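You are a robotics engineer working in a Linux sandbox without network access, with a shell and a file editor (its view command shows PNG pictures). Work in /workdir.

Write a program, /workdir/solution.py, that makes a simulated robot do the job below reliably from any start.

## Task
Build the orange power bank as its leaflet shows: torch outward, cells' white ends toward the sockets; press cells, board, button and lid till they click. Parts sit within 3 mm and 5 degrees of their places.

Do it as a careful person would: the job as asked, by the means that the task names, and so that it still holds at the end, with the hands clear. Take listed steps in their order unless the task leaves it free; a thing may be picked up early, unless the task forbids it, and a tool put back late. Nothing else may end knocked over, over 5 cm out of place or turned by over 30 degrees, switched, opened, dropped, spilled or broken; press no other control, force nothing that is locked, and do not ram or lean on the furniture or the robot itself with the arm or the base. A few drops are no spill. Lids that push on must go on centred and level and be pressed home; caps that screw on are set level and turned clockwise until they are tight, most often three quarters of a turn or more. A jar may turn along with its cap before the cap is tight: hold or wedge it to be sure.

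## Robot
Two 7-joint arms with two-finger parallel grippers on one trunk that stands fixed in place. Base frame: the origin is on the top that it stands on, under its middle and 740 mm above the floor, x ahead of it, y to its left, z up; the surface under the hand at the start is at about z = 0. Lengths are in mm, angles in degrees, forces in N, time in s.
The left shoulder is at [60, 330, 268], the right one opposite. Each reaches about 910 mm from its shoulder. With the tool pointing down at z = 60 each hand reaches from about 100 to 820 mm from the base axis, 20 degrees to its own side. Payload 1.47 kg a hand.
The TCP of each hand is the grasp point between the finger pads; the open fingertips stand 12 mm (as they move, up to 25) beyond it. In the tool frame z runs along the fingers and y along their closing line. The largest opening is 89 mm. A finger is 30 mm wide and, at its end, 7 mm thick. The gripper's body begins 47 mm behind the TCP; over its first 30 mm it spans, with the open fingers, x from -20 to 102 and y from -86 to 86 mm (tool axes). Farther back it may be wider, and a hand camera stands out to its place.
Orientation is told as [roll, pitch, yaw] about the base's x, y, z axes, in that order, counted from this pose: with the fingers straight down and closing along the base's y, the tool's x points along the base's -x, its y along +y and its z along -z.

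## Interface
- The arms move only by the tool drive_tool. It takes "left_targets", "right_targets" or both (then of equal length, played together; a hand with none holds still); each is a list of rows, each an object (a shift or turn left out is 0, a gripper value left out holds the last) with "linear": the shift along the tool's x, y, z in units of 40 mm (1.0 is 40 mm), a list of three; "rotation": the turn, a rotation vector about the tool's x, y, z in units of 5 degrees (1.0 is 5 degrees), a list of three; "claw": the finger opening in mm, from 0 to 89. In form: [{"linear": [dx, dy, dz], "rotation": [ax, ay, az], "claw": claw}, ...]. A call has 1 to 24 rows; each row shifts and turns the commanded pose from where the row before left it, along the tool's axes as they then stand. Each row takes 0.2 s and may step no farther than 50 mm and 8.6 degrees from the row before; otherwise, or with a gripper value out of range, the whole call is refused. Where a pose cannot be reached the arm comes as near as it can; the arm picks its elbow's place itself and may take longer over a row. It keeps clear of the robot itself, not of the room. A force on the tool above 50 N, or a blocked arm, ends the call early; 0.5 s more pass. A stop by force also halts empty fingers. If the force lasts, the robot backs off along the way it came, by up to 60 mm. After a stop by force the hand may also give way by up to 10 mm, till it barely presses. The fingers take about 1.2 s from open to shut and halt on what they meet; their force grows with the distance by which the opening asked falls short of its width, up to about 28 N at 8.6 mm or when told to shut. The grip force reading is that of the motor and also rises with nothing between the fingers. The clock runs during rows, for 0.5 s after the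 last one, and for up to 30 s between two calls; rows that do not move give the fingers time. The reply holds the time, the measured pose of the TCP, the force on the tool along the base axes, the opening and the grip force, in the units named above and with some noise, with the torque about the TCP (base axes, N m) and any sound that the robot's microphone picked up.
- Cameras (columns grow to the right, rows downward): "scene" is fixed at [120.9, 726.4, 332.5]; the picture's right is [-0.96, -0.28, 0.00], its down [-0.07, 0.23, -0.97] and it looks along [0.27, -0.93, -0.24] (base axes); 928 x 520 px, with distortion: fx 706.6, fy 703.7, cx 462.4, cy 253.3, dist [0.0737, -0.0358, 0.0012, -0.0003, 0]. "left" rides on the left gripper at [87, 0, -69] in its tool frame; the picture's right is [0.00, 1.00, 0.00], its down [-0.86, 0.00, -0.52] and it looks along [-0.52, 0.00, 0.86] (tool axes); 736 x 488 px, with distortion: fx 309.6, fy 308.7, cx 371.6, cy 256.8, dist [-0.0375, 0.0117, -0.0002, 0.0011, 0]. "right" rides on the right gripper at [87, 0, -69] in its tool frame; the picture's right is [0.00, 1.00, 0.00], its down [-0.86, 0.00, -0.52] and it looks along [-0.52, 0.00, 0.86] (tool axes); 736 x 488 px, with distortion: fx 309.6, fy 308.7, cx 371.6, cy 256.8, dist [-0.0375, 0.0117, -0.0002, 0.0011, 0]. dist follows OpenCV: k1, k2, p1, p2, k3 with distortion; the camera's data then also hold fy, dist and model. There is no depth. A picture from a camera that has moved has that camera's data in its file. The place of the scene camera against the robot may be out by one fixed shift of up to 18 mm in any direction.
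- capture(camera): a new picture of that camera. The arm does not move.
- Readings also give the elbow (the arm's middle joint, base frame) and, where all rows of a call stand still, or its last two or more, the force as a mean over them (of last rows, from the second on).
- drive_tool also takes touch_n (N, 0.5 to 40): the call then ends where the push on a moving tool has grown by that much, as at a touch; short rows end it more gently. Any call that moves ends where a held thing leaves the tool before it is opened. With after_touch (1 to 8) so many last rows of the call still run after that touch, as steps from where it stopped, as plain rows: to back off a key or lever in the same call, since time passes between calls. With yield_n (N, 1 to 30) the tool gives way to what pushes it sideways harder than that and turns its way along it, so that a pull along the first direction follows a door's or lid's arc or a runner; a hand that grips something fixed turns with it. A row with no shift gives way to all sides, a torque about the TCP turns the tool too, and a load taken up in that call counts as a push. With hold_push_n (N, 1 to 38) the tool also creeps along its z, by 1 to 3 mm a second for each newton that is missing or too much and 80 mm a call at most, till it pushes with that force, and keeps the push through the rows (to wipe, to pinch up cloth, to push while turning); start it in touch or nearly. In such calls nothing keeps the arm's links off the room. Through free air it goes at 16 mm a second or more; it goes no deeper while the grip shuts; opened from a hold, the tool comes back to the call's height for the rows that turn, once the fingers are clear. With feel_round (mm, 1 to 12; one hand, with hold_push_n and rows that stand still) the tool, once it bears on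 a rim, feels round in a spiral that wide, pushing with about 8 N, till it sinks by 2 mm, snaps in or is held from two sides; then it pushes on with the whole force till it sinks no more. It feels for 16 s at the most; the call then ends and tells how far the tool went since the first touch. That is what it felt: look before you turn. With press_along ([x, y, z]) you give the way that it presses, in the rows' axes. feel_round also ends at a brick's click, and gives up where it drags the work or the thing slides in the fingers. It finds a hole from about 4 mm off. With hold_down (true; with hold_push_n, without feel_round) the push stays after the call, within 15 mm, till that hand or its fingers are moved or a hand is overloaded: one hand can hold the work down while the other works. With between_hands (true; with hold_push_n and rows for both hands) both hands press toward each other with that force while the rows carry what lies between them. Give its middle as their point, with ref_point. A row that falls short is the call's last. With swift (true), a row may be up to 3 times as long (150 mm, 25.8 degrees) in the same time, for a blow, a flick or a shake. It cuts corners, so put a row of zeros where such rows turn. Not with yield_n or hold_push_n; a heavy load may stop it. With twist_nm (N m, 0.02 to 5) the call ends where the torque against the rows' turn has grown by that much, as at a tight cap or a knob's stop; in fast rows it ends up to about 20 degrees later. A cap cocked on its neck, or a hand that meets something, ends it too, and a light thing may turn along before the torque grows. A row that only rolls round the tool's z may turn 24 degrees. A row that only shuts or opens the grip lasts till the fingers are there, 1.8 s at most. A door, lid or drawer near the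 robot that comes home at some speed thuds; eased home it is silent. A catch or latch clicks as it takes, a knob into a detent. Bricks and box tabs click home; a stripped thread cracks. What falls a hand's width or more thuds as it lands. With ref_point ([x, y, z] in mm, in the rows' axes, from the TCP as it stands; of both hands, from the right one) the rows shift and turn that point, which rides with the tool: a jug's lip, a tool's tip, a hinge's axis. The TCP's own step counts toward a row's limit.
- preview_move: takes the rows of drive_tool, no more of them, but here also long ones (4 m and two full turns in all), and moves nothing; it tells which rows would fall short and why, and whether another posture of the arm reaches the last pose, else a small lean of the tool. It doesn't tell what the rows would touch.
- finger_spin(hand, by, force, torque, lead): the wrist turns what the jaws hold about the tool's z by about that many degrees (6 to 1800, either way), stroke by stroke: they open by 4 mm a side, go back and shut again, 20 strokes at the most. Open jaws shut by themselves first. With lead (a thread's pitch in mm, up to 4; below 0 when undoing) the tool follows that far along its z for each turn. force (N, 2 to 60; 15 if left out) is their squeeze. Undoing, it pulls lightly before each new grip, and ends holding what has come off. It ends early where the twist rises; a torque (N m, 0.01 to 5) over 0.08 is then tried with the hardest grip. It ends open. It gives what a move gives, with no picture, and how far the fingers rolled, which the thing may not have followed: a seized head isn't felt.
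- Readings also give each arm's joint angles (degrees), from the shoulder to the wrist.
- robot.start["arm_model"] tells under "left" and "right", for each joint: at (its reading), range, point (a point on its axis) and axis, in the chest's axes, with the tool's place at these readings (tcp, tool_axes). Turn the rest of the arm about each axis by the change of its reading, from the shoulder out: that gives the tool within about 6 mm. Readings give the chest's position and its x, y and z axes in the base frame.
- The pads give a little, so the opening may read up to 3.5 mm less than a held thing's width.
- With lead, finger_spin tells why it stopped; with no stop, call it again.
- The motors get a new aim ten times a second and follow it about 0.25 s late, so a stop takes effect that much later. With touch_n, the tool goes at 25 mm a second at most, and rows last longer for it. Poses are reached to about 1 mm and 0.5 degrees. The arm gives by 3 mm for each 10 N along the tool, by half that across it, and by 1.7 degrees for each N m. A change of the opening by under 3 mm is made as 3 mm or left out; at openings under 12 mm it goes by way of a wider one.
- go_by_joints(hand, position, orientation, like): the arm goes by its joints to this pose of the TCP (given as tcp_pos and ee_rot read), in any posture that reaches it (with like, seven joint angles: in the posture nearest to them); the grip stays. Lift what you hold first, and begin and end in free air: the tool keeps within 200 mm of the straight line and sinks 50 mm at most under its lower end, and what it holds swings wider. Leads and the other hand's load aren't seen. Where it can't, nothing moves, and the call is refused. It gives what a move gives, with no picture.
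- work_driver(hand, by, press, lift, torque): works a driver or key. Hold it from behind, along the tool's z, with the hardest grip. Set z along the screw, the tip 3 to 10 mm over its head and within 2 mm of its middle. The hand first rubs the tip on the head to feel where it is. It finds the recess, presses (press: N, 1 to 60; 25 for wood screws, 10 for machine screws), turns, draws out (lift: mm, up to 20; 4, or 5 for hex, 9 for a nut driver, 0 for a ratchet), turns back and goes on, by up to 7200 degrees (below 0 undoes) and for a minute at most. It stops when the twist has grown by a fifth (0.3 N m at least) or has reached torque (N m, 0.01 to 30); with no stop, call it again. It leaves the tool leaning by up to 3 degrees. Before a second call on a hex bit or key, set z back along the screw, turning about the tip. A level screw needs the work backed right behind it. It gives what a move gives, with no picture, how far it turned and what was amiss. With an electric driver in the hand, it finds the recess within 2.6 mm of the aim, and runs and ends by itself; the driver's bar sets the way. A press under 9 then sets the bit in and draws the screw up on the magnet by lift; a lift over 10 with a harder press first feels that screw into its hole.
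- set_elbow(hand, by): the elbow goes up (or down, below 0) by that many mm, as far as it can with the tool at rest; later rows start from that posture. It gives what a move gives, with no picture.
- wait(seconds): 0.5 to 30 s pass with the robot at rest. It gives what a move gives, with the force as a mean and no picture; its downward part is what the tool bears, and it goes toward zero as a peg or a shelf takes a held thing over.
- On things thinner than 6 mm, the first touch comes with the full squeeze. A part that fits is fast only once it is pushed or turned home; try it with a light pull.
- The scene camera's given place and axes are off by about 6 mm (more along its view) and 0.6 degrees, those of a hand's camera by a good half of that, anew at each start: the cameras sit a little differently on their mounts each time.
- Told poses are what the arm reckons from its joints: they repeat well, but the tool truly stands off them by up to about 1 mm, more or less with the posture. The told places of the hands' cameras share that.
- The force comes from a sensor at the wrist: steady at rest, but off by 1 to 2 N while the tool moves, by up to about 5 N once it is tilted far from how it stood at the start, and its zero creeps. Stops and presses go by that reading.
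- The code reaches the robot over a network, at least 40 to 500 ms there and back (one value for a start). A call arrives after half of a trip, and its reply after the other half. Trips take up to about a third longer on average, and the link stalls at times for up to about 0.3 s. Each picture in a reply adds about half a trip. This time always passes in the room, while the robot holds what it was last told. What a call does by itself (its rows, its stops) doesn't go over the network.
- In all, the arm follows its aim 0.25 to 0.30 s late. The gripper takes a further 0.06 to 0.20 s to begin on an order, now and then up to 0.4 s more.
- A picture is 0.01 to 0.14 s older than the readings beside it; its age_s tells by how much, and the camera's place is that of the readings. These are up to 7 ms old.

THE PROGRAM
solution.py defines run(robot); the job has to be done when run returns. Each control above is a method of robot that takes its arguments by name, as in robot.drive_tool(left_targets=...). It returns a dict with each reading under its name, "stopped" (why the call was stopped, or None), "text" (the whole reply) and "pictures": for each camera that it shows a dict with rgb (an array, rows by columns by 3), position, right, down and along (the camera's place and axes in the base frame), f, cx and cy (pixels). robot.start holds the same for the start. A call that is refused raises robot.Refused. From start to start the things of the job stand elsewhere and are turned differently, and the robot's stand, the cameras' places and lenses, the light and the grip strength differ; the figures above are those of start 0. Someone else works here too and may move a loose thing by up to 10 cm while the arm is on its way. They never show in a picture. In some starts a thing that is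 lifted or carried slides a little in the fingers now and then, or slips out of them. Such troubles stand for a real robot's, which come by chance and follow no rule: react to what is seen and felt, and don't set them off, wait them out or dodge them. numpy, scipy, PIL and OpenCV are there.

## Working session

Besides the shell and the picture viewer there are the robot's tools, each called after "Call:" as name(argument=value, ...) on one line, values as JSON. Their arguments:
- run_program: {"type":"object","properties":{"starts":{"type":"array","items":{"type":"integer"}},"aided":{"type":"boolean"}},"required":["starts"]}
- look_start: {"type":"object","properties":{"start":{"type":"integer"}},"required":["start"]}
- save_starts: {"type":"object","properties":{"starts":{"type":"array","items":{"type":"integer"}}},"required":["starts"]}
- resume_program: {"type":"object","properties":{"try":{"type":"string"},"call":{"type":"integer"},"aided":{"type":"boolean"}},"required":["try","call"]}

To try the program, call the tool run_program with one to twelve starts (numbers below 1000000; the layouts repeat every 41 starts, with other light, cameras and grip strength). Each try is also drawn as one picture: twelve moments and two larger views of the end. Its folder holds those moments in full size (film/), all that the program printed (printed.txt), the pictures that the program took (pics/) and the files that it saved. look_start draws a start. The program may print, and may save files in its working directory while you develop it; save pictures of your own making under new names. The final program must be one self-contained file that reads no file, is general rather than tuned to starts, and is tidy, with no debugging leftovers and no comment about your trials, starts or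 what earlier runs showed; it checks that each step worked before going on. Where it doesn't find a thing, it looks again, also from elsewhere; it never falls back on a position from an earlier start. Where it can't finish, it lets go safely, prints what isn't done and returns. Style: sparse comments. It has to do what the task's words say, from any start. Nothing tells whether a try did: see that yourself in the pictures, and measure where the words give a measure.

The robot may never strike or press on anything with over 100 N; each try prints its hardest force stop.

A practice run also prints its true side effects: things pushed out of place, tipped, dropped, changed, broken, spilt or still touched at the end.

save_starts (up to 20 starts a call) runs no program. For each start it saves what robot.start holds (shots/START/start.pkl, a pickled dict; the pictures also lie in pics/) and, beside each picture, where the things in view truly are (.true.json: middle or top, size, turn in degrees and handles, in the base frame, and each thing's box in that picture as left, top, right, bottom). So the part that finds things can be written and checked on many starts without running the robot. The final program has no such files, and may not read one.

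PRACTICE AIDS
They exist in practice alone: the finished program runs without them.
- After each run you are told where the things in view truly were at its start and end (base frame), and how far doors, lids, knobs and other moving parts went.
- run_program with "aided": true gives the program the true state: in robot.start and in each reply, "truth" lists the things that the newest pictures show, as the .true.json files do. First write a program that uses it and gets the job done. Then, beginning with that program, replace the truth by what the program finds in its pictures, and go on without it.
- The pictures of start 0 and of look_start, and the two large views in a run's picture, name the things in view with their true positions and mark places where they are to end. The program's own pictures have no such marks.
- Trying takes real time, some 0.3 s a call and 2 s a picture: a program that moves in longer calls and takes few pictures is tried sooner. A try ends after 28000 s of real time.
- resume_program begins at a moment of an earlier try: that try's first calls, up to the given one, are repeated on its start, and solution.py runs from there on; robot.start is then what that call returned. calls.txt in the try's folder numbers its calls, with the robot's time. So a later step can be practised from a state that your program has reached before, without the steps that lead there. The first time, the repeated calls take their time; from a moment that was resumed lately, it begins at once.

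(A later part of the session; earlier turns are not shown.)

```bash
cd /workdir && cat src/b_arms.py src/c_see.py
```

```text
# ---------------------------------------------------------------- moving

def other(hand):
    return HANDS[hand == "left"]


class Arms:
    """Moves one hand at a time and keeps the newest readings."""

    def __init__(self, robot, room):
        self.robot, self.room = robot, room
        self.state = robot.start
        self.rng = np.random.default_rng(0)
        self.aim = {hand: self.pose(hand) for hand in HANDS}
        self.load = None
        self.clicks = 0

    def pose(self, hand):
        rot = Rotation.from_euler("xyz", self.state[hand + "_ee_rot"], degrees=True).as_matrix()
        return frame(self.state[hand + "_tcp_pos"], rot @ TOOL_DOWN)

    def joints(self, hand):
        return np.array(self.state[hand + "_joint angles"], float)

    def width(self, hand):
        return self.state[hand + "_width"]

    def force(self, hand):
        return np.array(self.state[hand + "_ft_force"], float)

    def bulk(self, hand):
        return finger_balls(self.width(hand)) + (self.load.balls() if self.load and self.load.hand == hand else [])

    def read(self, reply):
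        self.state = reply
        self.clicks += sum(line.count("snap") + line.count("click") for line in reply["text"].splitlines() if "heard" in line)
        if self.load and self.load.gone(self.width(self.load.hand), reply[self.load.hand + "_grasp_force"]):
            load, self.load = self.load, None
            self.aim[load.hand] = self.pose(load.hand)
            raise Slipped("the %s slipped out of the fingers" % load.thing.kind)

    def drive(self, hand, rows, **options):
        """Plays rows; returns why they were stopped, if they were."""
        for i in range(0, len(rows), 24):
            self.read(self.robot.drive_tool(**{hand + "_targets": rows[i:i + 24]}, **options))
            if self.state["stopped"]:
                self.aim[hand] = self.pose(hand)
                break
            for row in rows[i:i + 24]:
                self.aim[hand] = self.aim[hand] @ twist(np.r_[40 * np.array(row.get("linear", (0, 0, 0))),
                                                              5 * np.array(row.get("rotation", (0, 0, 0)))])
        return self.state["stopped"]

    def rows(self, start, goal, stride):
        shift = goal[:3, 3] - start[:3, 3]
        turn = untwist(inv(start) @ goal)[3:]
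        count = max(1, int(np.ceil(max(norm(shift) / stride, norm(turn) / 6))))
        axes = [start[:3, :3] @ twist(np.r_[0, 0, 0, turn * i / count])[:3, :3] for i in range(count)]
        return [{"linear": (shift @ R / count / 40).tolist(), "rotation": (turn / count / 5).tolist()} for R in axes]

    def line(self, hand, goal, stride=15.0, rest=0, **options):
        start = self.aim[hand]
        stopped = self.drive(hand, self.rows(start, goal, stride) + [{}] * rest, **options)
        if stopped and "row's line" in self.state["text"]:
            way = unit(goal[:3, 3] - start[:3, 3])
            self.aim[hand] = frame(way * (way @ (self.pose(hand) - start)[:3, 3])) @ start
        return stopped

    def open_line(self, hand, goal):
        """Whether the arm can go straight to this pose, clear of the room and of the robot."""
        start, Q = self.pose(hand), self.joints(hand)
        step = untwist(inv(start) @ goal)
        for part in (0.34, 0.67, 1.0):
            Q, ok = follow(hand, Q, start @ twist(part * step))
            if not ok[0] or self.room.clearance(hand, Q, self.joints(other(hand)), self.bulk(hand))[0] < 1:
                return False
        return "short" not in self.robot.preview_move(**{hand + "_targets": self.rows(self.aim[hand], goal, 15.0)[:24]})["text"]

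    def stray(self, hand, goal):
        """How far the tool stands beside a goal, along the tool's x and y."""
        return (((self.pose(hand) - goal)[:3, 3] * [1, 1, 0]) @ goal[:3, :3])[:2]

    def rise(self, hand):
        """Lifts a low hand straight up into free air."""
        lack = 45 - lowest(hand, self.joints(hand), self.bulk(hand))[0]
        if lack > 12:
            self.line(hand, raised(self.aim[hand], lack), 6)

    def claw(self, hand, opening):
        if abs(self.width(hand) - opening) > 1.5:
            self.drive(hand, [{"claw": float(opening)}, {}, {}])

    def travel(self, hand, goal):
        """Goes to a set of joint angles through free air."""
        barred = []
        for _ in range(6):
            here = self.joints(hand)
            if np.abs(here - goal).max() < 1.5:
                return
            way = find_way(self.room, hand, here, goal, self.joints(other(hand)), self.bulk(hand), self.rng, barred)
            if way is None:
                break
            for a, b in zip(way, way[1:]):
                if not all(self.by_joints(hand, q) for q in in_stretches(hand, a, b)):
                    barred.append((a, b))
                    break
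            else:
                return
        raise Barred("no clear way for the %s arm" % hand)

    def by_joints(self, hand, q, splits=3):
        T = tool_at(hand, q)
        angles = Rotation.from_matrix(T[:3, :3] @ TOOL_DOWN).as_euler("xyz", degrees=True)
        try:
            self.read(self.robot.go_by_joints(hand=hand, position=T[:3, 3].tolist(), orientation=angles.tolist(), like=q.tolist()))
        except self.robot.Refused:
            return splits > 0 and all(self.by_joints(hand, p, splits - 1) for p in ((self.joints(hand) + q) / 2, q))
        self.aim[hand] = self.pose(hand) if self.state["stopped"] else T
        return not self.state["stopped"] and np.abs(self.joints(hand) - q).max() < 15


# ---------------------------------------------------------------- shapes

class Solid:
    """A convex prism: an anticlockwise outline drawn out along one axis."""

    def __init__(self, outline, low, high, axis=2, paint="orange", smooth=False):
        outline, n = np.asarray(outline, float), len(outline)
        order = np.argsort([(axis + 1) % 3, (axis + 2) % 3, axis])
        side = unit(np.roll(outline, -1, 0) - outline)
        self.corners = np.vstack([np.c_[outline, np.full(n, h)] for h in (low, high)])[:, order]
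        self.normals = np.vstack([np.c_[side[:, 1], -side[:, 0], np.zeros(n)], -UP, UP])[:, order]
        self.offsets = (self.corners @ self.normals.T).max(0)
        self.paint = paint
        self.edges = []
        for i in range(n):
            j = (i + 1) % n
            self.edges += [(i, j, i, n, False), (n + i, n + j, i, n + 1, False), (j, n + j, i, j, smooth)]

    def moved(self, T):
        solid = copy.copy(self)
        solid.corners, solid.normals = apply(T, self.corners), self.normals @ T[:3, :3].T
        solid.offsets = (solid.corners @ solid.normals.T).max(0)
        return solid


def box(x, y, z, paint="orange"):
    (x0, x1), (y0, y1) = sorted(x), sorted(y)
    return Solid([(x0, y0), (x1, y0), (x1, y1), (x0, y1)], min(z), max(z), 2, paint)


def drum(radius, span, axis, paint, centre=(0, 0), sides=24):
    a = np.linspace(0, 2 * np.pi, sides, endpoint=False)
    return Solid(radius * np.c_[np.cos(a), np.sin(a)] + centre, *sorted(span), axis, paint, smooth=True)


def slab(u, v, cut, span, axis, paint, facets=1):
    """A rectangle with its corners cut or rounded, drawn out along an axis."""
    outline = []
    for k, centre in enumerate([(u[1] - cut, v[1] - cut), (u[0] + cut, v[1] - cut), (u[0] + cut, v[0] + cut), (u[1] - cut, v[0] + cut)]):
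        a = np.radians(90 * k + np.linspace(0, 90, facets + 1))
        outline += list(centre + cut * np.c_[np.cos(a), np.sin(a)])
    return Solid(outline, *sorted(span), axis, paint, smooth=facets > 1)


class Shape:
    """Solids, with points along those of their edges that can show. Blinds only hide."""

    def __init__(self, solids, spacing=2.0, blinds=()):
        self.solids = solids
        every = list(solids) + list(blinds)
        self.normals = np.vstack([s.normals for s in every])
        self.offsets = np.concatenate([s.offsets for s in every])
        self.firsts = np.cumsum([0] + [len(s.offsets) for s in every[:-1]])
        self.corners = np.vstack([s.corners for s in solids])
        rows, base = [], 0
        for k, s in enumerate(solids):
            for a, b, f, g, smooth in s.edges:
                count = max(1, int(round(norm(s.corners[a] - s.corners[b]) / spacing)))
                rows += [(base + a, base + b, self.firsts[k] + f, self.firsts[k] + g, smooth, k, (i + 0.5) / count) for i in range(count)]
            base += len(s.corners)
        rows = np.array(rows)
        a, b, f, g = rows[:, :4].astype(int).T
        points = self.corners[a] + rows[:, 6:] * (self.corners[b] - self.corners[a])
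        beside = [self.distance(points + 0.08 * (p * self.normals[f] + q * self.normals[g])) < 0 for p, q in ((1, -1), (-1, 1), (1, 1))]
        keep = ~np.any(beside, 0)
        self.ends, self.share, self.points = np.c_[a, b][keep], rows[keep, 6:], points[keep]
        self.tangents = unit(self.corners[b] - self.corners[a])[keep]
        self.faces = np.stack([self.normals[f], self.normals[g]], 1)[keep]
        self.smooth = rows[keep, 4] > 0
        self.paints = np.array([s.paint for s in solids])[rows[keep, 5].astype(int)]

    def distance(self, points):
        return np.maximum.reduceat(points @ self.normals.T - self.offsets, self.firsts, 1).min(1)

    def hides(self, eye, points, margin=-0.05):
        """Whether the shape, grown by the margin, stands between the eye and each point."""
        out = (points @ self.normals.T - self.offsets - margin).astype(np.float32)
        rate = ((eye - points) @ self.normals.T).astype(np.float32)
        rate[rate == 0] = 1e-6
        t = -out / rate
        enter = np.maximum.reduceat(np.where(rate < 0, t, 0), self.firsts, 1)
        leave = np.minimum.reduceat(np.where(rate > 0, t, 1), self.firsts, 1)
        return (enter < leave).any(1)


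# ---------------------------------------------------------------- cameras

NOMINAL_MOUNT = frame((86.8, 0, -68.8), turn_about(1, -31.15) @ turn_about(2, 90))


def sample(image, uv):
    grid = uv.reshape(len(uv), -1, 2).astype(np.float32)
    return cv2.remap(image, grid, None, cv2.INTER_LINEAR, borderMode=cv2.BORDER_REPLICATE).reshape(uv.shape[:-1] + (3,))


class Shot:
    """A hand camera's picture, with the tool's pose and opening as it was taken."""

    def __init__(self, picture, tcp, opening, mount):
        self.rgb = np.asarray(picture["rgb"], np.float32)
        axes = Rotation.from_matrix(np.array([picture[k] for k in ("right", "down", "along")], float).T).as_matrix()
        self.tool = frame(tcp, axes @ NOMINAL_MOUNT[:3, :3].T)
        self.camera = self.tool @ mount
        self.opening = opening
        self.focal = np.array([picture["f"], picture.get("fy", picture["f"])], float)
        self.centre = np.array([picture["cx"], picture["cy"]], float)
        self.dist = np.array(picture.get("dist", np.zeros(5)), float)
        self.size = np.array(self.rgb.shape[1::-1])
        self.blinds = []

    def among(self, things, margin=0.25):
        shot = copy.copy(self)
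        shot.blinds = self.blinds + [(thing.shape, thing.pose, margin) for thing in things]
        return shot

    def pixels(self, points):
        c = (points - self.camera[:3, 3]) @ self.camera[:3, :3]
        x, y = np.moveaxis(np.clip(c[..., :2] / np.maximum(c[..., 2:], 1), -2.5, 2.5), -1, 0)
        k1, k2, p1, p2, k3 = self.dist
        r = np.minimum(x * x + y * y, 3)
        gain = 1 + r * (k1 + r * (k2 + r * k3))
        return np.stack([x * gain + 2 * p1 * x * y + p2 * (r + 2 * x * x),
                         y * gain + p1 * (r + 2 * y * y) + 2 * p2 * x * y], -1) * self.focal + self.centre

    def colours(self, uv):
        return sample(self.rgb, uv)

    def shows(self, points):
        uv = self.pixels(points)
        seen = ((uv > 4) & (uv < self.size - 5)).all(1)
        for shape, pose, margin in self.blinds:
            back = inv(pose)
            seen[seen] = ~shape.hides(apply(back, self.camera[:3, 3]), apply(back, points[seen]), margin)
        return seen


# ---------------------------------------------------------------- fitting

HUES = {"orange": (50, 17), "red": (27, 15), "yellow": (80, 16), "green": (168, 24), "blue": (258, 17), "mat": (220, 18)}


def ramp(value, low, high):
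    return np.clip((value - low) / (high - low), 0, 1)


def likeness(rgb, paint):
    """How well colours go with a paint, from 0 to 1, in light or shade."""
    r, g, b = np.moveaxis(rgb, -1, 0)
    total = r + g + b + 30
    u, v = (r - g) / total, ((r + g) / 2 - b) / total
    chroma = np.hypot(u, v)
    if paint in HUES:
        hue, spread = HUES[paint]
        return ramp(chroma, 0.06, 0.13) * ramp(np.abs(wrap(np.degrees(np.arctan2(v, u)) - hue)), 1.3 * spread, 0.7 * spread)
    if paint == "black":
        return ramp(total, 260, 150)
    return ramp(chroma, 0.16, 0.09) if paint in ("white", "grey") else np.ones_like(total)


def visible_edges(shot, shape, pose):
    """The edge points in view: their indices, pixels, outward normals and whether they are on the outline."""
    eye = apply(inv(pose), shot.camera[:3, 3])
    sight = unit(eye - shape.points)
    facing = (shape.faces * sight[:, None]).sum(2)
    rim = facing.min(1) <= 0
    index = np.flatnonzero((facing.max(1) > 0) & (rim | ~shape.smooth) & (np.abs((sight * shape.tangents).sum(1)) < 0.95))
    index = index[~shape.hides(eye, shape.points[index])]
    index = index[shot.shows(apply(pose, shape.points[index]))]
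    points = shape.points[index]
    side = unit(np.cross(sight[index], shape.tangents[index]))
    side *= np.where((side * shape.faces[index].sum(1)).sum(1) < 0, -1, 1)[:, None]
    uv, ahead, aside = (shot.pixels(apply(pose, p)) for p in (points, points + 0.1 * shape.tangents[index], points + 0.1 * side))
    normal = unit(ahead - uv)[:, ::-1] * [1, -1]
    normal *= np.where((normal * (aside - uv)).sum(1) < 0, -1, 1)[:, None]
    return index, uv, normal, rim[index] & ~shape.hides(eye, eye + 3 * (points + 0.7 * side - eye))


def edge_evidence(shot, shape, pose, reach):
    """Per edge point: how it moves across its edge with the pose, and places and strengths of edges near it."""
    index, uv, normal, outline = visible_edges(shot, shape, pose)
    keep = outline | (shape.paints[index] != "black")
    index, uv, normal, outline = index[keep], uv[keep], normal[keep], outline[keep]
    steps = np.arange(-reach - 2, reach + 2.1, 0.5)
    if len(index) < 4:
        return np.zeros((0, 6)), *np.zeros((2, 0, len(steps) - 8)), np.zeros(0)
    along = normal[:, None, None, ::-1] * [1, -1] * np.arange(-2.5, 3)[:, None]
    colours = shot.colours(uv[:, None, None] + steps[:, None, None] * normal[:, None, None] + along).mean(2)
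    slope = norm(colours[:, 2:] - colours[:, :-2])
    left, mid, right = slope[:, 2:-4], slope[:, 3:-3], slope[:, 4:-2]
    top = (mid > left) & (mid >= right)
    places = steps[4:-4] + top * 0.25 * (left - right) / np.minimum(left - 2 * mid + right, -1e-9)
    inside, outside = colours[:, :-8], colours[:, 8:]
    contrast = (0.6 * mid + 0.15 * norm(outside - inside)) / (colours[:, 4:-4].mean(2) + 30)
    lighter = (inside - outside).sum(2) / ((inside + outside).sum(2) + 60)
    fitting = np.ones(top.shape)
    for paint in set(shape.paints[index]):
        rows = shape.paints[index] == paint
        near, far = likeness(inside[rows], paint), likeness(outside[rows], paint)
        if paint == "black":
            step = near * ramp(-lighter[rows], 0, 0.1)
        elif paint == "white":
            step = near * np.maximum(ramp(lighter[rows], -0.02, 0.08), 1 - far)
        else:
            step = near * (1 - (0.75 if paint in HUES else 0.3) * far)
        fitting[rows] = np.where(outline[rows, None], step, np.maximum(near, far))
    strength = top * contrast ** 2 / (contrast ** 2 + 0.1 ** 2) * (0.08 + 0.92 * fitting)
    moved = [shot.pixels(apply(pose @ twist(0.01 * d), shape.points[index])) for d in np.eye(6)]
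    return ((np.array(moved) - uv) * normal).sum(2).T / 0.01, places, strength, np.where(outline, 1.0, 0.5)


def best_offset(J, strength, weight, sigma, reach):
    """Searches the prior's range for the twist that brings most points onto edges."""
    rng = np.random.default_rng(1)
    leverage = (J @ np.linalg.inv(J.T @ J / len(J) + np.diag(1 / sigma ** 2)) * J).sum(1)
    some = np.argsort(rng.uniform(size=len(J)) / (leverage + 1e-6))[:300]
    weight = weight * (leverage + 0.5) ** (0.8 if len(J) <= 300 else 0.4)
    J, strength, weight = J[some], strength[some], weight[some]
    tries = np.vstack([np.zeros(6), 1.2 * sigma * rng.normal(size=(900, 6))])
    blur = max(reach / 6, 1.5)
    while True:
        kernel = np.exp(-0.5 * (np.arange(-6 * blur, 6 * blur + 0.1) / (2 * blur)) ** 2)
        spread = ndimage.grey_dilation(np.log(strength + 1e-3), structure=np.log(kernel)[None], mode="constant", cval=-9)
        cell = np.clip(np.rint(2 * (tries @ J.T + reach)), 0, strength.shape[1] - 1).astype(int)
        score = np.exp(spread)[np.arange(len(J)), cell] @ weight / weight.sum() - 0.006 * ((tries / sigma) ** 2).sum(1)
        best = tries[np.argsort(-score)[:30]]
        if blur <= 1.0:
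            return best[0]
        jitter = np.linalg.cholesky(np.linalg.inv(J.T @ J / len(J) / (0.6 * blur) ** 2 + np.diag(4 / sigma ** 2)))
        tries = np.vstack([best, np.repeat(best, 15, 0) + rng.normal(size=(450, 6)) @ jitter.T])
        blur = max(1.0, np.round(1.3 * blur) / 2)


def fit(views, guess, sigma, search=True):
    """The pose near the guess whose edges suit the (shot, shape) views best, and the share of edges found.

    sigma says how far off the guess may be, along and about its own axes."""
    sigma, x = np.array(sigma, float), np.zeros(6)
    reach, share = 3, 0.0
    if search:
        J = np.vstack([edge_evidence(shot, shape, guess, 0)[0] for shot, shape in views])
        reach = int(np.clip(2.5 * np.percentile(norm(J * sigma), 80), 4, 40)) if len(J) else 4
    for stage in range(4):
        found = [edge_evidence(shot, shape, guess @ twist(x), reach) for shot, shape in views]
        J, places, strength, weight = (np.concatenate(part) for part in zip(*found))
        if len(J) < 8:
            return guess, 0.0
        if search and stage == 0:
            x, reach = best_offset(J, strength, weight, sigma, reach), 4
            continue
        trust = np.concatenate([np.full(len(f[0]), min(1.0, 70 / max(len(f[0]), 1))) for f in found])
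        step = np.zeros(6)
        for blur in ((1.6, 1.3, 1.1), (1.2, 1.0, 0.9), (0.9, 0.8, 0.8))[max(stage - 1, 0)]:
            pull = strength * np.exp(-0.5 * ((places - (J @ step)[:, None]) / blur) ** 2)
            total = pull.sum(1)
            w = trust * total / (total + 0.3)
            target = (pull * places).sum(1) / (total + 1e-9)
            step = np.linalg.solve((J.T * w) @ J + np.diag(1 / sigma ** 2), (J.T * w) @ target - x / sigma ** 2)
        x = x + step
        share = ramp(total, 0.05, 0.4) @ weight / weight.sum()
    return guess @ twist(x), share
```

```bash
cd /workdir && cat src/d_parts.py src/e_find.py
```

```text
# ---------------------------------------------------------------- parts (x runs from the torch to the sockets)

RIM, FLOOR, PEDESTAL = 11.35, 2.25, 9.1
SLOTS = {"torch plate": -90.45, "contact plate": -16.82, "socket plate": 90.45}
BAYS = (-53.05, 19.45)
LANE = 11.12
CELL_RADIUS, BUTTON_X, BOARD_X = 9.25, 63.07, 71.57
LEAN = 15  # of the hand, to lay a cell in beside its neighbour
SIDES = (-1, 1)


def tip_of(opening):
    """How far the fingertips stand beyond the TCP."""
    return np.sqrt(55 ** 2 - (opening / 2 - 9) ** 2) - 30.04


FINGER_SEAT = twist(np.array([0.42, 0.05, -0.55, 0.06, -0.57, 0.02]))


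@functools.lru_cache(40)
def finger_shape(opening):
    tip, half = tip_of(opening), opening / 2 + 0.15
    solids, links = [], []
    for s in SIDES:
        solids += [slab((tip - 38.3, tip - 0.3), (-15.1, 15.1), 4.1, (s * half, s * (half + 1.75)), 1, "black", 3),
                   slab((tip - 40, tip), (-16, 16), 3.1, (s * (half + 1.75), s * (half + 6.75)), 1, "black", 3),
                   box((-7.6, 7.6), (s * (half + 6.75), s * (half + 13.85)), (tip - 10.65, tip - 60), "black")]
        links += [box((-20, 18.5), (s * (half + 3), s * (half + 30)), (tip - 38, tip - 80)),
                  box((-20, 18.5), (s * (half - 1), s * (half + 45)), (tip - 46, tip - 80))]
    return Shape(solids, 1.5, links)


def shell_shape():
    inner = (-20.75, 20.75)
    solids = [box((-94, 94), inner, (0, FLOOR)), box((55.05, 86.1), (-15, 15), (0, PEDESTAL))]
    for s in SIDES:
        solids += [box((-94, 94), (s * 20.75, s * 23.2), (0, RIM)), box((s * 92.2, s * 94), inner, (0, 5.2))]
        solids += [box((t * 92.2, t * 94), (s * 18.1, s * 20.75), (0, RIM)) for t in SIDES]
        y, z = s * 11.35, (1, FLOOR + 0.12)
        for plus, minus in ((-31, -77.15), (41.5, -4.65)):
            solids += [box((plus - 6.55, plus + 6.55), (y - 1.3, y + 1.3), z, "ink"),
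                       box((plus - 1.3, plus + 1.3), (y - 6.55, y + 6.55), z, "ink"),
                       box((minus - 4.27, minus + 4.27), (y - 1.3, y + 1.3), z, "ink")]
    ribs = (((-88.7, -86.1), RIM), ((-20, -18.5), 10), ((-15.13, -13.6), 10), ((52.5, 55.05), RIM), ((86.1, 88.7), PEDESTAL))
    solids += [box(x, inner, (0, top)) for x, top in ribs]
    solids += [box(x, (-1.5, 1.5), (0, RIM)) for x in ((-86.1, -20), (-13.6, 52.5))]
    tabs = [box(x, (s * 6, s * 16), (4, 16)) for x in ((-86.4, -85.6), (52.2, 53.2)) for s in SIDES]
    return Shape(solids, 2.5, tabs)


def lid_shape():
    solids = [box((-94, 94), (-23.2, 23.2), (12.6, 15)), drum(6.88, (14, 15.1), 2, "ink", (BUTTON_X, 0))]
    for s in SIDES:
        solids += [box((-94, 94), (s * 20.75, s * 23.2), (0, 12.6)), box((s * 92.2, s * 94), (-18.1, 18.1), (9, 12.6))]
        solids += [box((t * 92.2, t * 94), (s * 18.1, s * 20.75), (0, 12.6)) for t in SIDES]
    return Shape(solids, 2.0)


def plate_shape(paint):
    return Shape([slab((-20.27, 20.27), (0, 21), 1.9, (-1.24, 1.24), 0, paint)], 1.0)


SHAPES = {
    "shell": shell_shape(), "lid": lid_shape(),
    "torch plate": plate_shape("white"), "contact plate": plate_shape("blue"), "socket plate": plate_shape("black"),
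    "cell": Shape([drum(CELL_RADIUS, (-32, 21.2), 0, "green"), drum(CELL_RADIUS + 0.1, (21.2, 32), 0, "white")], 1.5),
    "board": Shape([box((-15.5, 13.6), (-19.5, 19.5), (0, 1.55), "red"), box((-12.05, -4.95), (-3.5, 3.5), (1, 3.6), "ink"),
                    box((-12.9, -6.2), (9.15, 15.8), (1, 5.5), "ink")]
                   + [box((0.1, 15), (s * 2.46, s * 15.5), (1.5, 8.2), "ink") for s in SIDES], 1.0),
    "button": Shape([drum(6.1, (0, 13.5), 2, "yellow")], 1.5),
    "pad": Shape([box((-32, 32), (-19.5, 19.5), (0, 3), "grey")], 1.5),
    "cell rest": Shape([box((-30, 30), (-75, 75), (0, 4), "white")], 3.0),
    "plate rest": Shape([box((-52, 52), (-26, 26), (0, 4), "grey")]
                        + [box((x - 4, x + 4), (-23, 23), (0, 10), "grey") for x in (-38, 0, 38)], 3.0),
    "board rest": Shape([box((-24, 24), (-28, 28), (0, 3), "white"), box((-12, 12), (-15, 15), (0, 12.5), "white")], 3.0),
    "pad rest": Shape([box((-35, 35), (-52, 52), (0, 3), "white")]
                      + [box((-29, 29), (y - 14, y + 14), (0, 12.5), "white") for y in (-31, 31)], 3.0),
    "arm base": Shape([drum(65, (0, 14), 2, "white"), drum(54, (0, 300), 2, "white")], 50.0),
    "mast": Shape([drum(54, (0, 70), 2, "grey")], 50.0),
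}


# ---------------------------------------------------------------- grasps

class Grasp:
    """The tool's pose in a part's frame. Awkward ones serve only to bring a part to a better spot."""

    def __init__(self, width, tips, yaw, shift=0.0, lean=0.0, direct=True, price=0.0):
        corner = 12.5 * abs(np.sin(np.radians(lean)))
        self.tips = frame((shift, 0, tips + corner)) @ down(0, 0, 0, yaw) @ frame(rot=turn_about(1, lean))
        self.pose = self.tips @ frame((0, 0, -tip_of(width)))
        self.width, self.direct = width, direct
        self.price = price + abs(lean) + 0.04 * lean ** 2


def grasps_of(kind):
    ways, leans = (0, 180), (0, -12, 12, -24, 24)
    if kind in SLOTS:
        return [Grasp(2.5, 11 - abs(lean) / 20, yaw, 0, lean) for yaw in (-90, 90) for lean in leans]
    if kind == "cell":
        return ([Grasp(18.5, -2.2, yaw, shift, 0, price=abs(shift)) for yaw in ways for shift in (0, -13, 13)]
                + [Grasp(18.5, -6, yaw, shift, lean, False, abs(shift)) for yaw in ways for shift in (0, -24, 24)
                   for lean in (0, -18, 18, -32, 32)]
                + [Grasp(64, -5, yaw, 0, lean, False, 10) for yaw in (-90, 90) for lean in (0, -25, 25)])
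    if kind == "board":
        return [Grasp(31, 3, yaw, -0.7, lean, lean == 0) for yaw in ways for lean in (0, -10, 10)]
    if kind == "button":
        return ([Grasp(12.2, 5.5, yaw, 7.5) for yaw in ways]
                + [Grasp(12.2, 2.5, 0, 0, lean, False) for lean in (0, -18, 18, -32, 32, 45)])
    if kind == "pad":
        return [Grasp(39, -3 - abs(lean) / 20, 0, 0, lean) for lean in leans]
    return [Grasp(46.4, 3, yaw, shift, lean, price=abs(shift)) for yaw in ways for shift in (0, -30, 30) for lean in leans]


def twins_of(kind):
    """Turns that leave a part looking the same, each with a price."""
    if kind == "cell":
        return [(frame(rot=turn_about(0, a)), 2 * abs(a)) for a in (0, -8, 8, -LEAN, LEAN)]
    turns = {"button": range(0, 360, 30), "pad": (0, 180)}.get(kind, (0,))
    return [(flat(0, 0, 0, a), 0) for a in turns]


class Thing:
    def __init__(self, kind, pose):
        self.kind, self.pose, self.shape = kind, pose, SHAPES[kind]


FIXTURES = [Thing("mast", flat(0, 0))] + [Thing("arm base", flat(*SHOULDER[hand][:2])) for hand in HANDS]


class Load:
    """A part in a hand; the offset is its pose in the tool's frame."""

    def __init__(self, hand, thing, grasp, offset, width):
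        self.hand, self.thing, self.grasp, self.offset, self.width = hand, thing, grasp, offset, width

    def balls(self):
        corners = self.thing.shape.corners
        low, high = corners.min(0), corners.max(0)
        spots = [(x, y, low[2] + 4) for x in np.linspace(low[0] + 4, high[0] - 4, 4) for y in (low[1] + 4, high[1] - 4)]
        return [(*p, 5) for p in apply(self.offset, spots)]

    def gone(self, width, grip):
        return width < self.width - min(4, 0.5 * self.width) or (width < self.width - 0.7 and grip < 1)


STEPS = ([(kind, flat(x, 0, FLOOR)) for kind, x in SLOTS.items()]
         + [("cell", flat(x, s * LANE, FLOOR + CELL_RADIUS + 0.2)) for x in BAYS for s in SIDES]
         + [("board", flat(BOARD_X, 0, PEDESTAL)), ("button", flat(BUTTON_X, 0, PEDESTAL + 3.6))]
         + [("pad", flat(x, 0, FLOOR + 2 * CELL_RADIUS + 0.2)) for x in BAYS] + [("lid", flat(0, 0, RIM))])
HALF_TURN = flat(0, 0, 0, 180)
MISTAKES = {"shell": [HALF_TURN], "cell": [flat(-10.8, 0, 0, 180)]}  # poses that look much alike from afar
RESTING = {"cell": CELL_RADIUS}
RACK = {"torch plate": flat(-38, 0, 4), "contact plate": flat(0, 0, 4), "socket plate": flat(38, 0, 4)}
PRESS_SPOTS = {"cell": [(x, 0, CELL_RADIUS) for x in (0, 0, 1, 12, -12)], "board": [(x, 0, 8.2) for x in (0, -8, 4)],
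               "button": [(0, 0, 13.5)] * 2, "lid": [(x, 0, 15) for x in (0, -45, 35)]}

# entry: height over its seat at which a part meets the shell. proud: how far it may stand up when let go.
# slide: the least shift in the fingers that the camera can tell. leeway: how far off it may lie before it is pressed.
Manner = collections.namedtuple("Manner", "entry proud slide leeway nudges")
ROUND_ABOUT = [(0, 0), (0, 0), (1.2, 0), (-1.2, 0), (0, 1.2), (0, -1.2), (2.4, 0), (-2.4, 0)]
ALONG_SLOT = [(0, 0), (0, 3), (0, -3), (0, 0), (0, 6), (0, -6)]
ALONG_BAY = [(0, 0), (1.3, 0), (-1.3, 0), (2.8, 0), (-2.8, 0), (0, 0)]
MANNERS = {kind: Manner(RIM - FLOOR + 2, 5, 3, 3, ALONG_SLOT) for kind in SLOTS}
MANNERS.update(cell=Manner(RIM - FLOOR, 5.5, 2, 4, ALONG_BAY), board=Manner(3.5, 3.3, 2.2, 2.2, ROUND_ABOUT),
               button=Manner(2, 3.5, 2.5, 2.3, ROUND_ABOUT), pad=Manner(1, 4, np.inf, 2, ROUND_ABOUT),
               lid=Manner(14.5, 2.6, 0.8, 2.5, ROUND_ABOUT))


# ---------------------------------------------------------------- finding

def level_grid(z, x, y, step):
    return np.stack(np.meshgrid(np.arange(*x, step), np.arange(*y, step), [z], indexing="ij"), -1)[:, :, 0]


def beneath(thing, points, margin):
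    """Whether points lie straight over or under a thing, grown by the margin."""
    points = apply(inv(thing.pose), np.asarray(points) * [1, 1, 0] - 20 * UP)
    return thing.shape.hides(1e5 * thing.pose[2, :3], points, margin)


def contrast(a, b):
    return ramp(norm(a - b) / (np.minimum(a, b).mean(-1) + 40), 0.12, 0.3)


def on_plane(shot, z, x, y, step):
    """Points of a level grid and the colours seen there."""
    points = level_grid(z, x, y, step)
    seen = shot.shows(points.reshape(-1, 3)).reshape(points.shape[:2])
    return points, shot.colours(shot.pixels(points)) * seen[..., None]


def mat_corner(shots):
    """The far right corner of the work mat."""
    mat = 0
    for shot in shots:
        points, colours = on_plane(shot, 0, (100, 640), (-1000, 100), 3)
        mat = np.maximum(mat, likeness(colours, "mat"))
    labels, _ = ndimage.label(ndimage.binary_opening(mat > 0.5, iterations=2))
    found = points[(labels > 0) & (np.bincount(labels.ravel())[labels] > 600)]
    if not len(found):
        raise Trouble("the work mat is not to be seen")
    return np.percentile(found[:, 0], 99.5), np.percentile(found[:, 1], 0.3)


PATCHES = {
    "shell": [("orange", (-84, 84, 12), (-17, 17, 3), 7)],
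    "lid": [("orange", (-84, 40, 8), (-17, 17, 3), 15), ("black", (60.5, 65.5, 2), (-2.5, 2.5, 2), 15)],
    "torch plate": [("white", (0, 0, 1), (-16, 16, 4), z) for z in (14, 18)],
    "contact plate": [("blue", (0, 0, 1), (-16, 16, 4), z) for z in (14, 18)],
    "socket plate": [("black", (0, 0, 1), (-16, 16, 4), z) for z in (14, 18)],
    "cell": [("green", (-27, 16, 6), (-4, 4, 2), 3), ("white", (25, 29, 2), (-4, 4, 2), 3)],
    "board": [("red", (-13, -3, 2), (-16, -7, 2), 1.5), ("red", (-3, -3, 1), (-16, 16, 4), 1.5), ("grey", (4, 11, 2), (-9, 9, 2), 8)],
    "button": [("yellow", (-3, 3, 2), (-3, 3, 2), z) for z in (4, 11)],
    "pad": [("grey", (-26, 26, 4), (-14, 14, 3), 3)],
    "cell rest": [("white", (-22, 22, 3), (-65, 65, 5), 4)],
    "pad rest": [("grey", (-28, 28, 4), (-45, 45, 6), 8)],
}


class Pattern:
    """What a thing, with others on it, shows from above: painted spots, and spots astride its outline."""

    def __init__(self, things):
        self.spots, self.paints = np.zeros((0, 3)), np.zeros(0, str)
        for thing in things:
            bare = ~beneath(thing, self.spots, 1.0)
            rows = [(paint, (x, y, z)) for paint, xs, ys, z in PATCHES[thing.kind] for x in np.linspace(*xs) for y in np.linspace(*ys)]
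            self.spots = np.vstack([self.spots[bare], apply(thing.pose, [p for _, p in rows])])
            self.paints = np.r_[self.paints[bare], [paint for paint, _ in rows]]
        counts = np.array([np.sum(self.paints == paint) for paint in self.paints])
        self.weights = counts ** -0.6 / np.sum(counts ** -0.6)
        self.paint = PATCHES[things[0].kind][0][0]
        corners = apply(things[0].pose, things[0].shape.corners)
        low, high = corners.min(0), corners.max(0)
        self.half, middle = (high - low)[:2] / 2, (high + low)[:2] / 2
        ways = [(u, s) for s in SIDES for u in (-0.7, -0.25, 0.25, 0.7)]
        ways = np.array(ways + [way[::-1] for way in ways])
        outward = np.where(np.abs(ways) == 1, ways, 0)
        edge = middle + ways * self.half
        self.top = np.median(self.spots[self.paints == self.paint, 2])
        self.rim = np.vstack([np.c_[edge + outward * out, np.full(len(edge), z)]
                              for out, z in ((-np.minimum(3, self.half), self.top), (4, high[2]), (4, low[2]))])

    def painted(self, colours):
        """How well each spot's colour goes with its paint."""
        out = np.zeros(colours.shape[:-1])
        for paint in set(self.paints):
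            out[..., self.paints == paint] = likeness(colours[..., self.paints == paint, :], paint)
        return out

    def match(self, shots, pose):
        points = apply(pose, self.spots)
        weights = np.array([self.weights * shot.shows(points) for shot in shots])
        painted = self.painted(np.array([shot.colours(shot.pixels(points)[None])[0] for shot in shots]))
        return (weights * painted).sum() / (weights.sum() + 0.03)


class Chart:
    """Pictures from well above the table, searched for the things of the job."""

    def __init__(self, shots, room):
        self.shots, self.room = shots, room
        self.x, self.y = (30, room.front + 25), (room.mat_right - 70, room.mat_right + 700)
        self.open, self.grounds = [], []
        for shot in shots:
            self.open.append(ndimage.binary_erosion(on_plane(shot, 10, self.x, self.y, 5)[1].any(2), iterations=2, border_value=1))
            small = cv2.resize(shot.rgb.astype(np.uint8), None, fx=0.25, fy=0.25, interpolation=cv2.INTER_AREA)
            self.grounds.append(cv2.resize(cv2.medianBlur(small, 41), tuple(shot.size.tolist())).astype(np.float32))

    def views(self, points):
        """For each picture: the points' colours, the ground's colours there, and how much they count."""
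        i, j = (np.clip(np.rint((points[..., k] - span[0]) / 5), 0, self.open[0].shape[k] - 1).astype(int) for k, span in enumerate((self.x, self.y)))
        for shot, clear, ground in zip(self.shots, self.open, self.grounds):
            uv = shot.pixels(points).astype(np.float32)
            yield shot.colours(uv), sample(ground, uv), clear[i, j] * (350 / norm(points - shot.camera[:3, 3])) ** 4

    def shade(self, pose):
        points = apply(pose, level_grid(0, (-18, 19), (-3, 4), 3))
        sums = np.sum([((colours.mean(-1) * weight).sum(), weight.sum()) for colours, _, weight in self.views(points)], 0)
        return sums[0] / (sums[1] + 1e-3)

    def gap(self):
        """The middle of the largest patch of the table that no picture shows well, if there is one."""
        points = level_grid(10, (70, self.room.front), self.room.mat_right + np.array([-20, 640]), 10)
        blank = sum(weight for _, _, weight in self.views(points)) < 0.25
        for thing in FIXTURES:
            blank &= norm(points[..., :2] - thing.pose[:2, 3]) > 110
        depth = ndimage.distance_transform_edt(blank)
        return points[np.unravel_index(np.argmax(depth), depth.shape)][:2] if depth.max() > 2 else None

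    def seeds(self, pattern, step):
        points = level_grid(pattern.top, self.x, self.y, step)
        votes, total = 0, 1e-3
        for colours, ground, weight in self.views(points):
            votes = votes + weight * likeness(colours, pattern.paint) * contrast(colours, ground)
            total = total + weight
        near = ndimage.binary_dilation(votes / total > 0.45, iterations=1 + int(0.5 * pattern.half.min() / step))
        return points[near]

    def scores(self, pattern, places):
        """How well a pattern goes with the pictures at each (x, y, yaw)."""
        n = len(pattern.spots)
        points = np.vstack([pattern.spots, pattern.rim]) @ np.swapaxes(turn_about(2, places[:, 2]), 1, 2) + (places * [1, 1, 0])[:, None]
        sums = np.zeros((4, len(places)))
        for colours, _, weight in self.views(points.astype(np.float32)):
            painted = pattern.painted(colours[:, :n])
            inner, *outer = np.split(colours[:, n:], 3, 1)
            edged = np.maximum(*(contrast(inner, o) for o in outer)) * np.maximum(likeness(inner, pattern.paint), 0.5)
            w, v = weight[:, :n] * pattern.weights, np.min(np.split(weight[:, n:], 3, 1), 0) / edged.shape[1]
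            sums += [(w * painted).sum(1), w.sum(1), (v * edged).sum(1), v.sum(1)]
        return sums[0] / (sums[1] + 0.03) * sums[2] / (sums[3] + 0.03)

    def candidates(self, pattern, count, others):
        """The best few poses for a pattern, apart from each other and from other things, with their scores."""
        step = np.clip(pattern.half.min() / 3.5, 2, 6)
        turn = min(45, np.degrees(2 * step / pattern.half.max()))
        seeds = self.seeds(pattern, step)
        for thing in others:
            seeds = seeds[~beneath(thing, seeds, 0.5 * pattern.half.min() + 2)]
        places = np.array([(x, y, yaw) for x, y, _ in seeds for yaw in np.arange(0, 360, turn)]).reshape(-1, 3)
        scores = np.concatenate([self.scores(pattern, places[i:i + 4000]) for i in range(0, len(places), 4000)] + [[]])
        nearby = np.array(list(itertools.product((0, -1, 1, -2, 2), repeat=3))) * [step, step, turn] / 4
        found = []
        while len(found) < count and len(scores) and scores.max() > 0.25:
            tries = places[np.argmax(scores)] + nearby
            finer = self.scores(pattern, tries)
            x, y, yaw = tries[np.argmax(finer)]
            found.append((finer.max(), flat(x, y, 0, yaw)))
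            inside = np.abs(apply(inv(found[-1][1]), places * [1, 1, 0])[:, :2])
            scores[(inside < pattern.half + max(0.7 * pattern.half.min(), 6)).all(1)] = 0
        return found

    def measure(self, kind, guess, cover=()):
        sigma = {"button": (3, 3, 0.1, 0.02, 0.02, 0.02), "cell": (3, 3, 0.25, 0.02, 0.02, 4)}.get(kind, (3, 3, 0.1, 0.02, 0.02, 3))
        blinds = [Thing(thing.kind, guess @ thing.pose) for thing in cover]
        return fit([(shot.among(blinds), SHAPES[kind]) for shot in self.shots], guess, sigma)

    def find(self, kind, stance, others, count=1, cover=(), least=0.42):
        """Up to so many things of a kind that stand in this way; cover gives parts that stand on or by it."""
        pattern = Pattern([Thing(kind, stance)] + [Thing(thing.kind, stance @ thing.pose) for thing in cover])
        found = []
        for score, place in self.candidates(pattern, count + 1, others) if count else ():
            guesses = [place @ stance @ turn for turn in [np.eye(4)] + MISTAKES.get(kind, [])]
            pose, share = max((self.measure(kind, guess, cover) for guess in guesses), key=lambda f: f[1])
            self.note("find", kind, score, share, pose)
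            if score > least and share > max(least, 0.42):
                found.append((score + share, Thing(kind, pose)))
        return [thing for _, thing in sorted(found, key=lambda f: -f[0])[:count]]

    def confirm(self, kind, guess):
        """The thing, if it is about there."""
        pose, share = self.measure(kind, guess)
        score = self.scores(Pattern([Thing(kind, flat(0, 0, pose[2, 3]))]), np.array([[*pose[:2, 3], yaw_of(pose)]]))[0]
        self.note("confirm", kind, score, share, pose)
        return [Thing(kind, pose)] if score > 0.3 and share > 0.35 else []


def take_stock(chart, fitted, wanted, rests):
    """The shell and the loose parts among those wanted. Brings the rests, kept by their kind, up to date."""
    shells = chart.find("shell", flat(0, 0), FIXTURES, cover=fitted, least=0.6 - 0.025 * len(fitted))
    loose = chart.find("lid", flat(0, 0), FIXTURES + shells, wanted["lid"], least=0.5)

    def taken(*kinds):
        return FIXTURES + shells + loose + [rests[kind] for kind in kinds if kind in rests]

    rests.update((thing.kind, thing) for thing in chart.find("cell rest", flat(0, 0), taken(), least=0.7))
    loose += chart.find("cell", flat(0, 0, CELL_RADIUS + 1), taken(), wanted["cell"])
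    plates = [kind for kind in RACK if wanted[kind]]
    for kind in [kind for kind in ("contact plate", "socket plate") if kind in plates][:1]:
        beside = [Thing(k, inv(RACK[kind]) @ RACK[k]) for k in plates if k != kind]
        for plate in chart.find(kind, flat(0, 0, 4), taken(), cover=beside):
            turned = not beside and "plate rest" in rests and rests["plate rest"].pose[:2, 0] @ plate.pose[:2, 0] < 0
            rests["plate rest"] = Thing("plate rest", plate.pose @ flat(0, 0, 0, 180 * turned) @ inv(RACK[kind]))
    for kind in plates if "plate rest" in rests else ():
        loose += chart.confirm(kind, rests["plate rest"].pose @ RACK[kind])
    for board in chart.find("board", flat(0, 0, 13), taken("plate rest"), wanted["board"]):
        rests["board rest"] = Thing("board rest", board.pose @ flat(-0.8, 0, -13))
        loose.append(board)
    loose += chart.find("button", flat(0, 0), taken("plate rest"), wanted["button"])
    for rest in chart.find("pad rest", flat(0, 0), taken("plate rest", "cell rest", "board rest"), min(wanted["pad"], 1), least=0.35):
        rests["pad rest"] = rest
        for pad in (rest.pose @ flat(0, 31 * s, 13) for s in SIDES):
            if chart.shade(raised(pad, 3)) < 0.89 * chart.shade(raised(rest.pose, 3)):
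                loose.append(Thing("pad", chart.measure("pad", pad)[0]))
    return shells, loose
```

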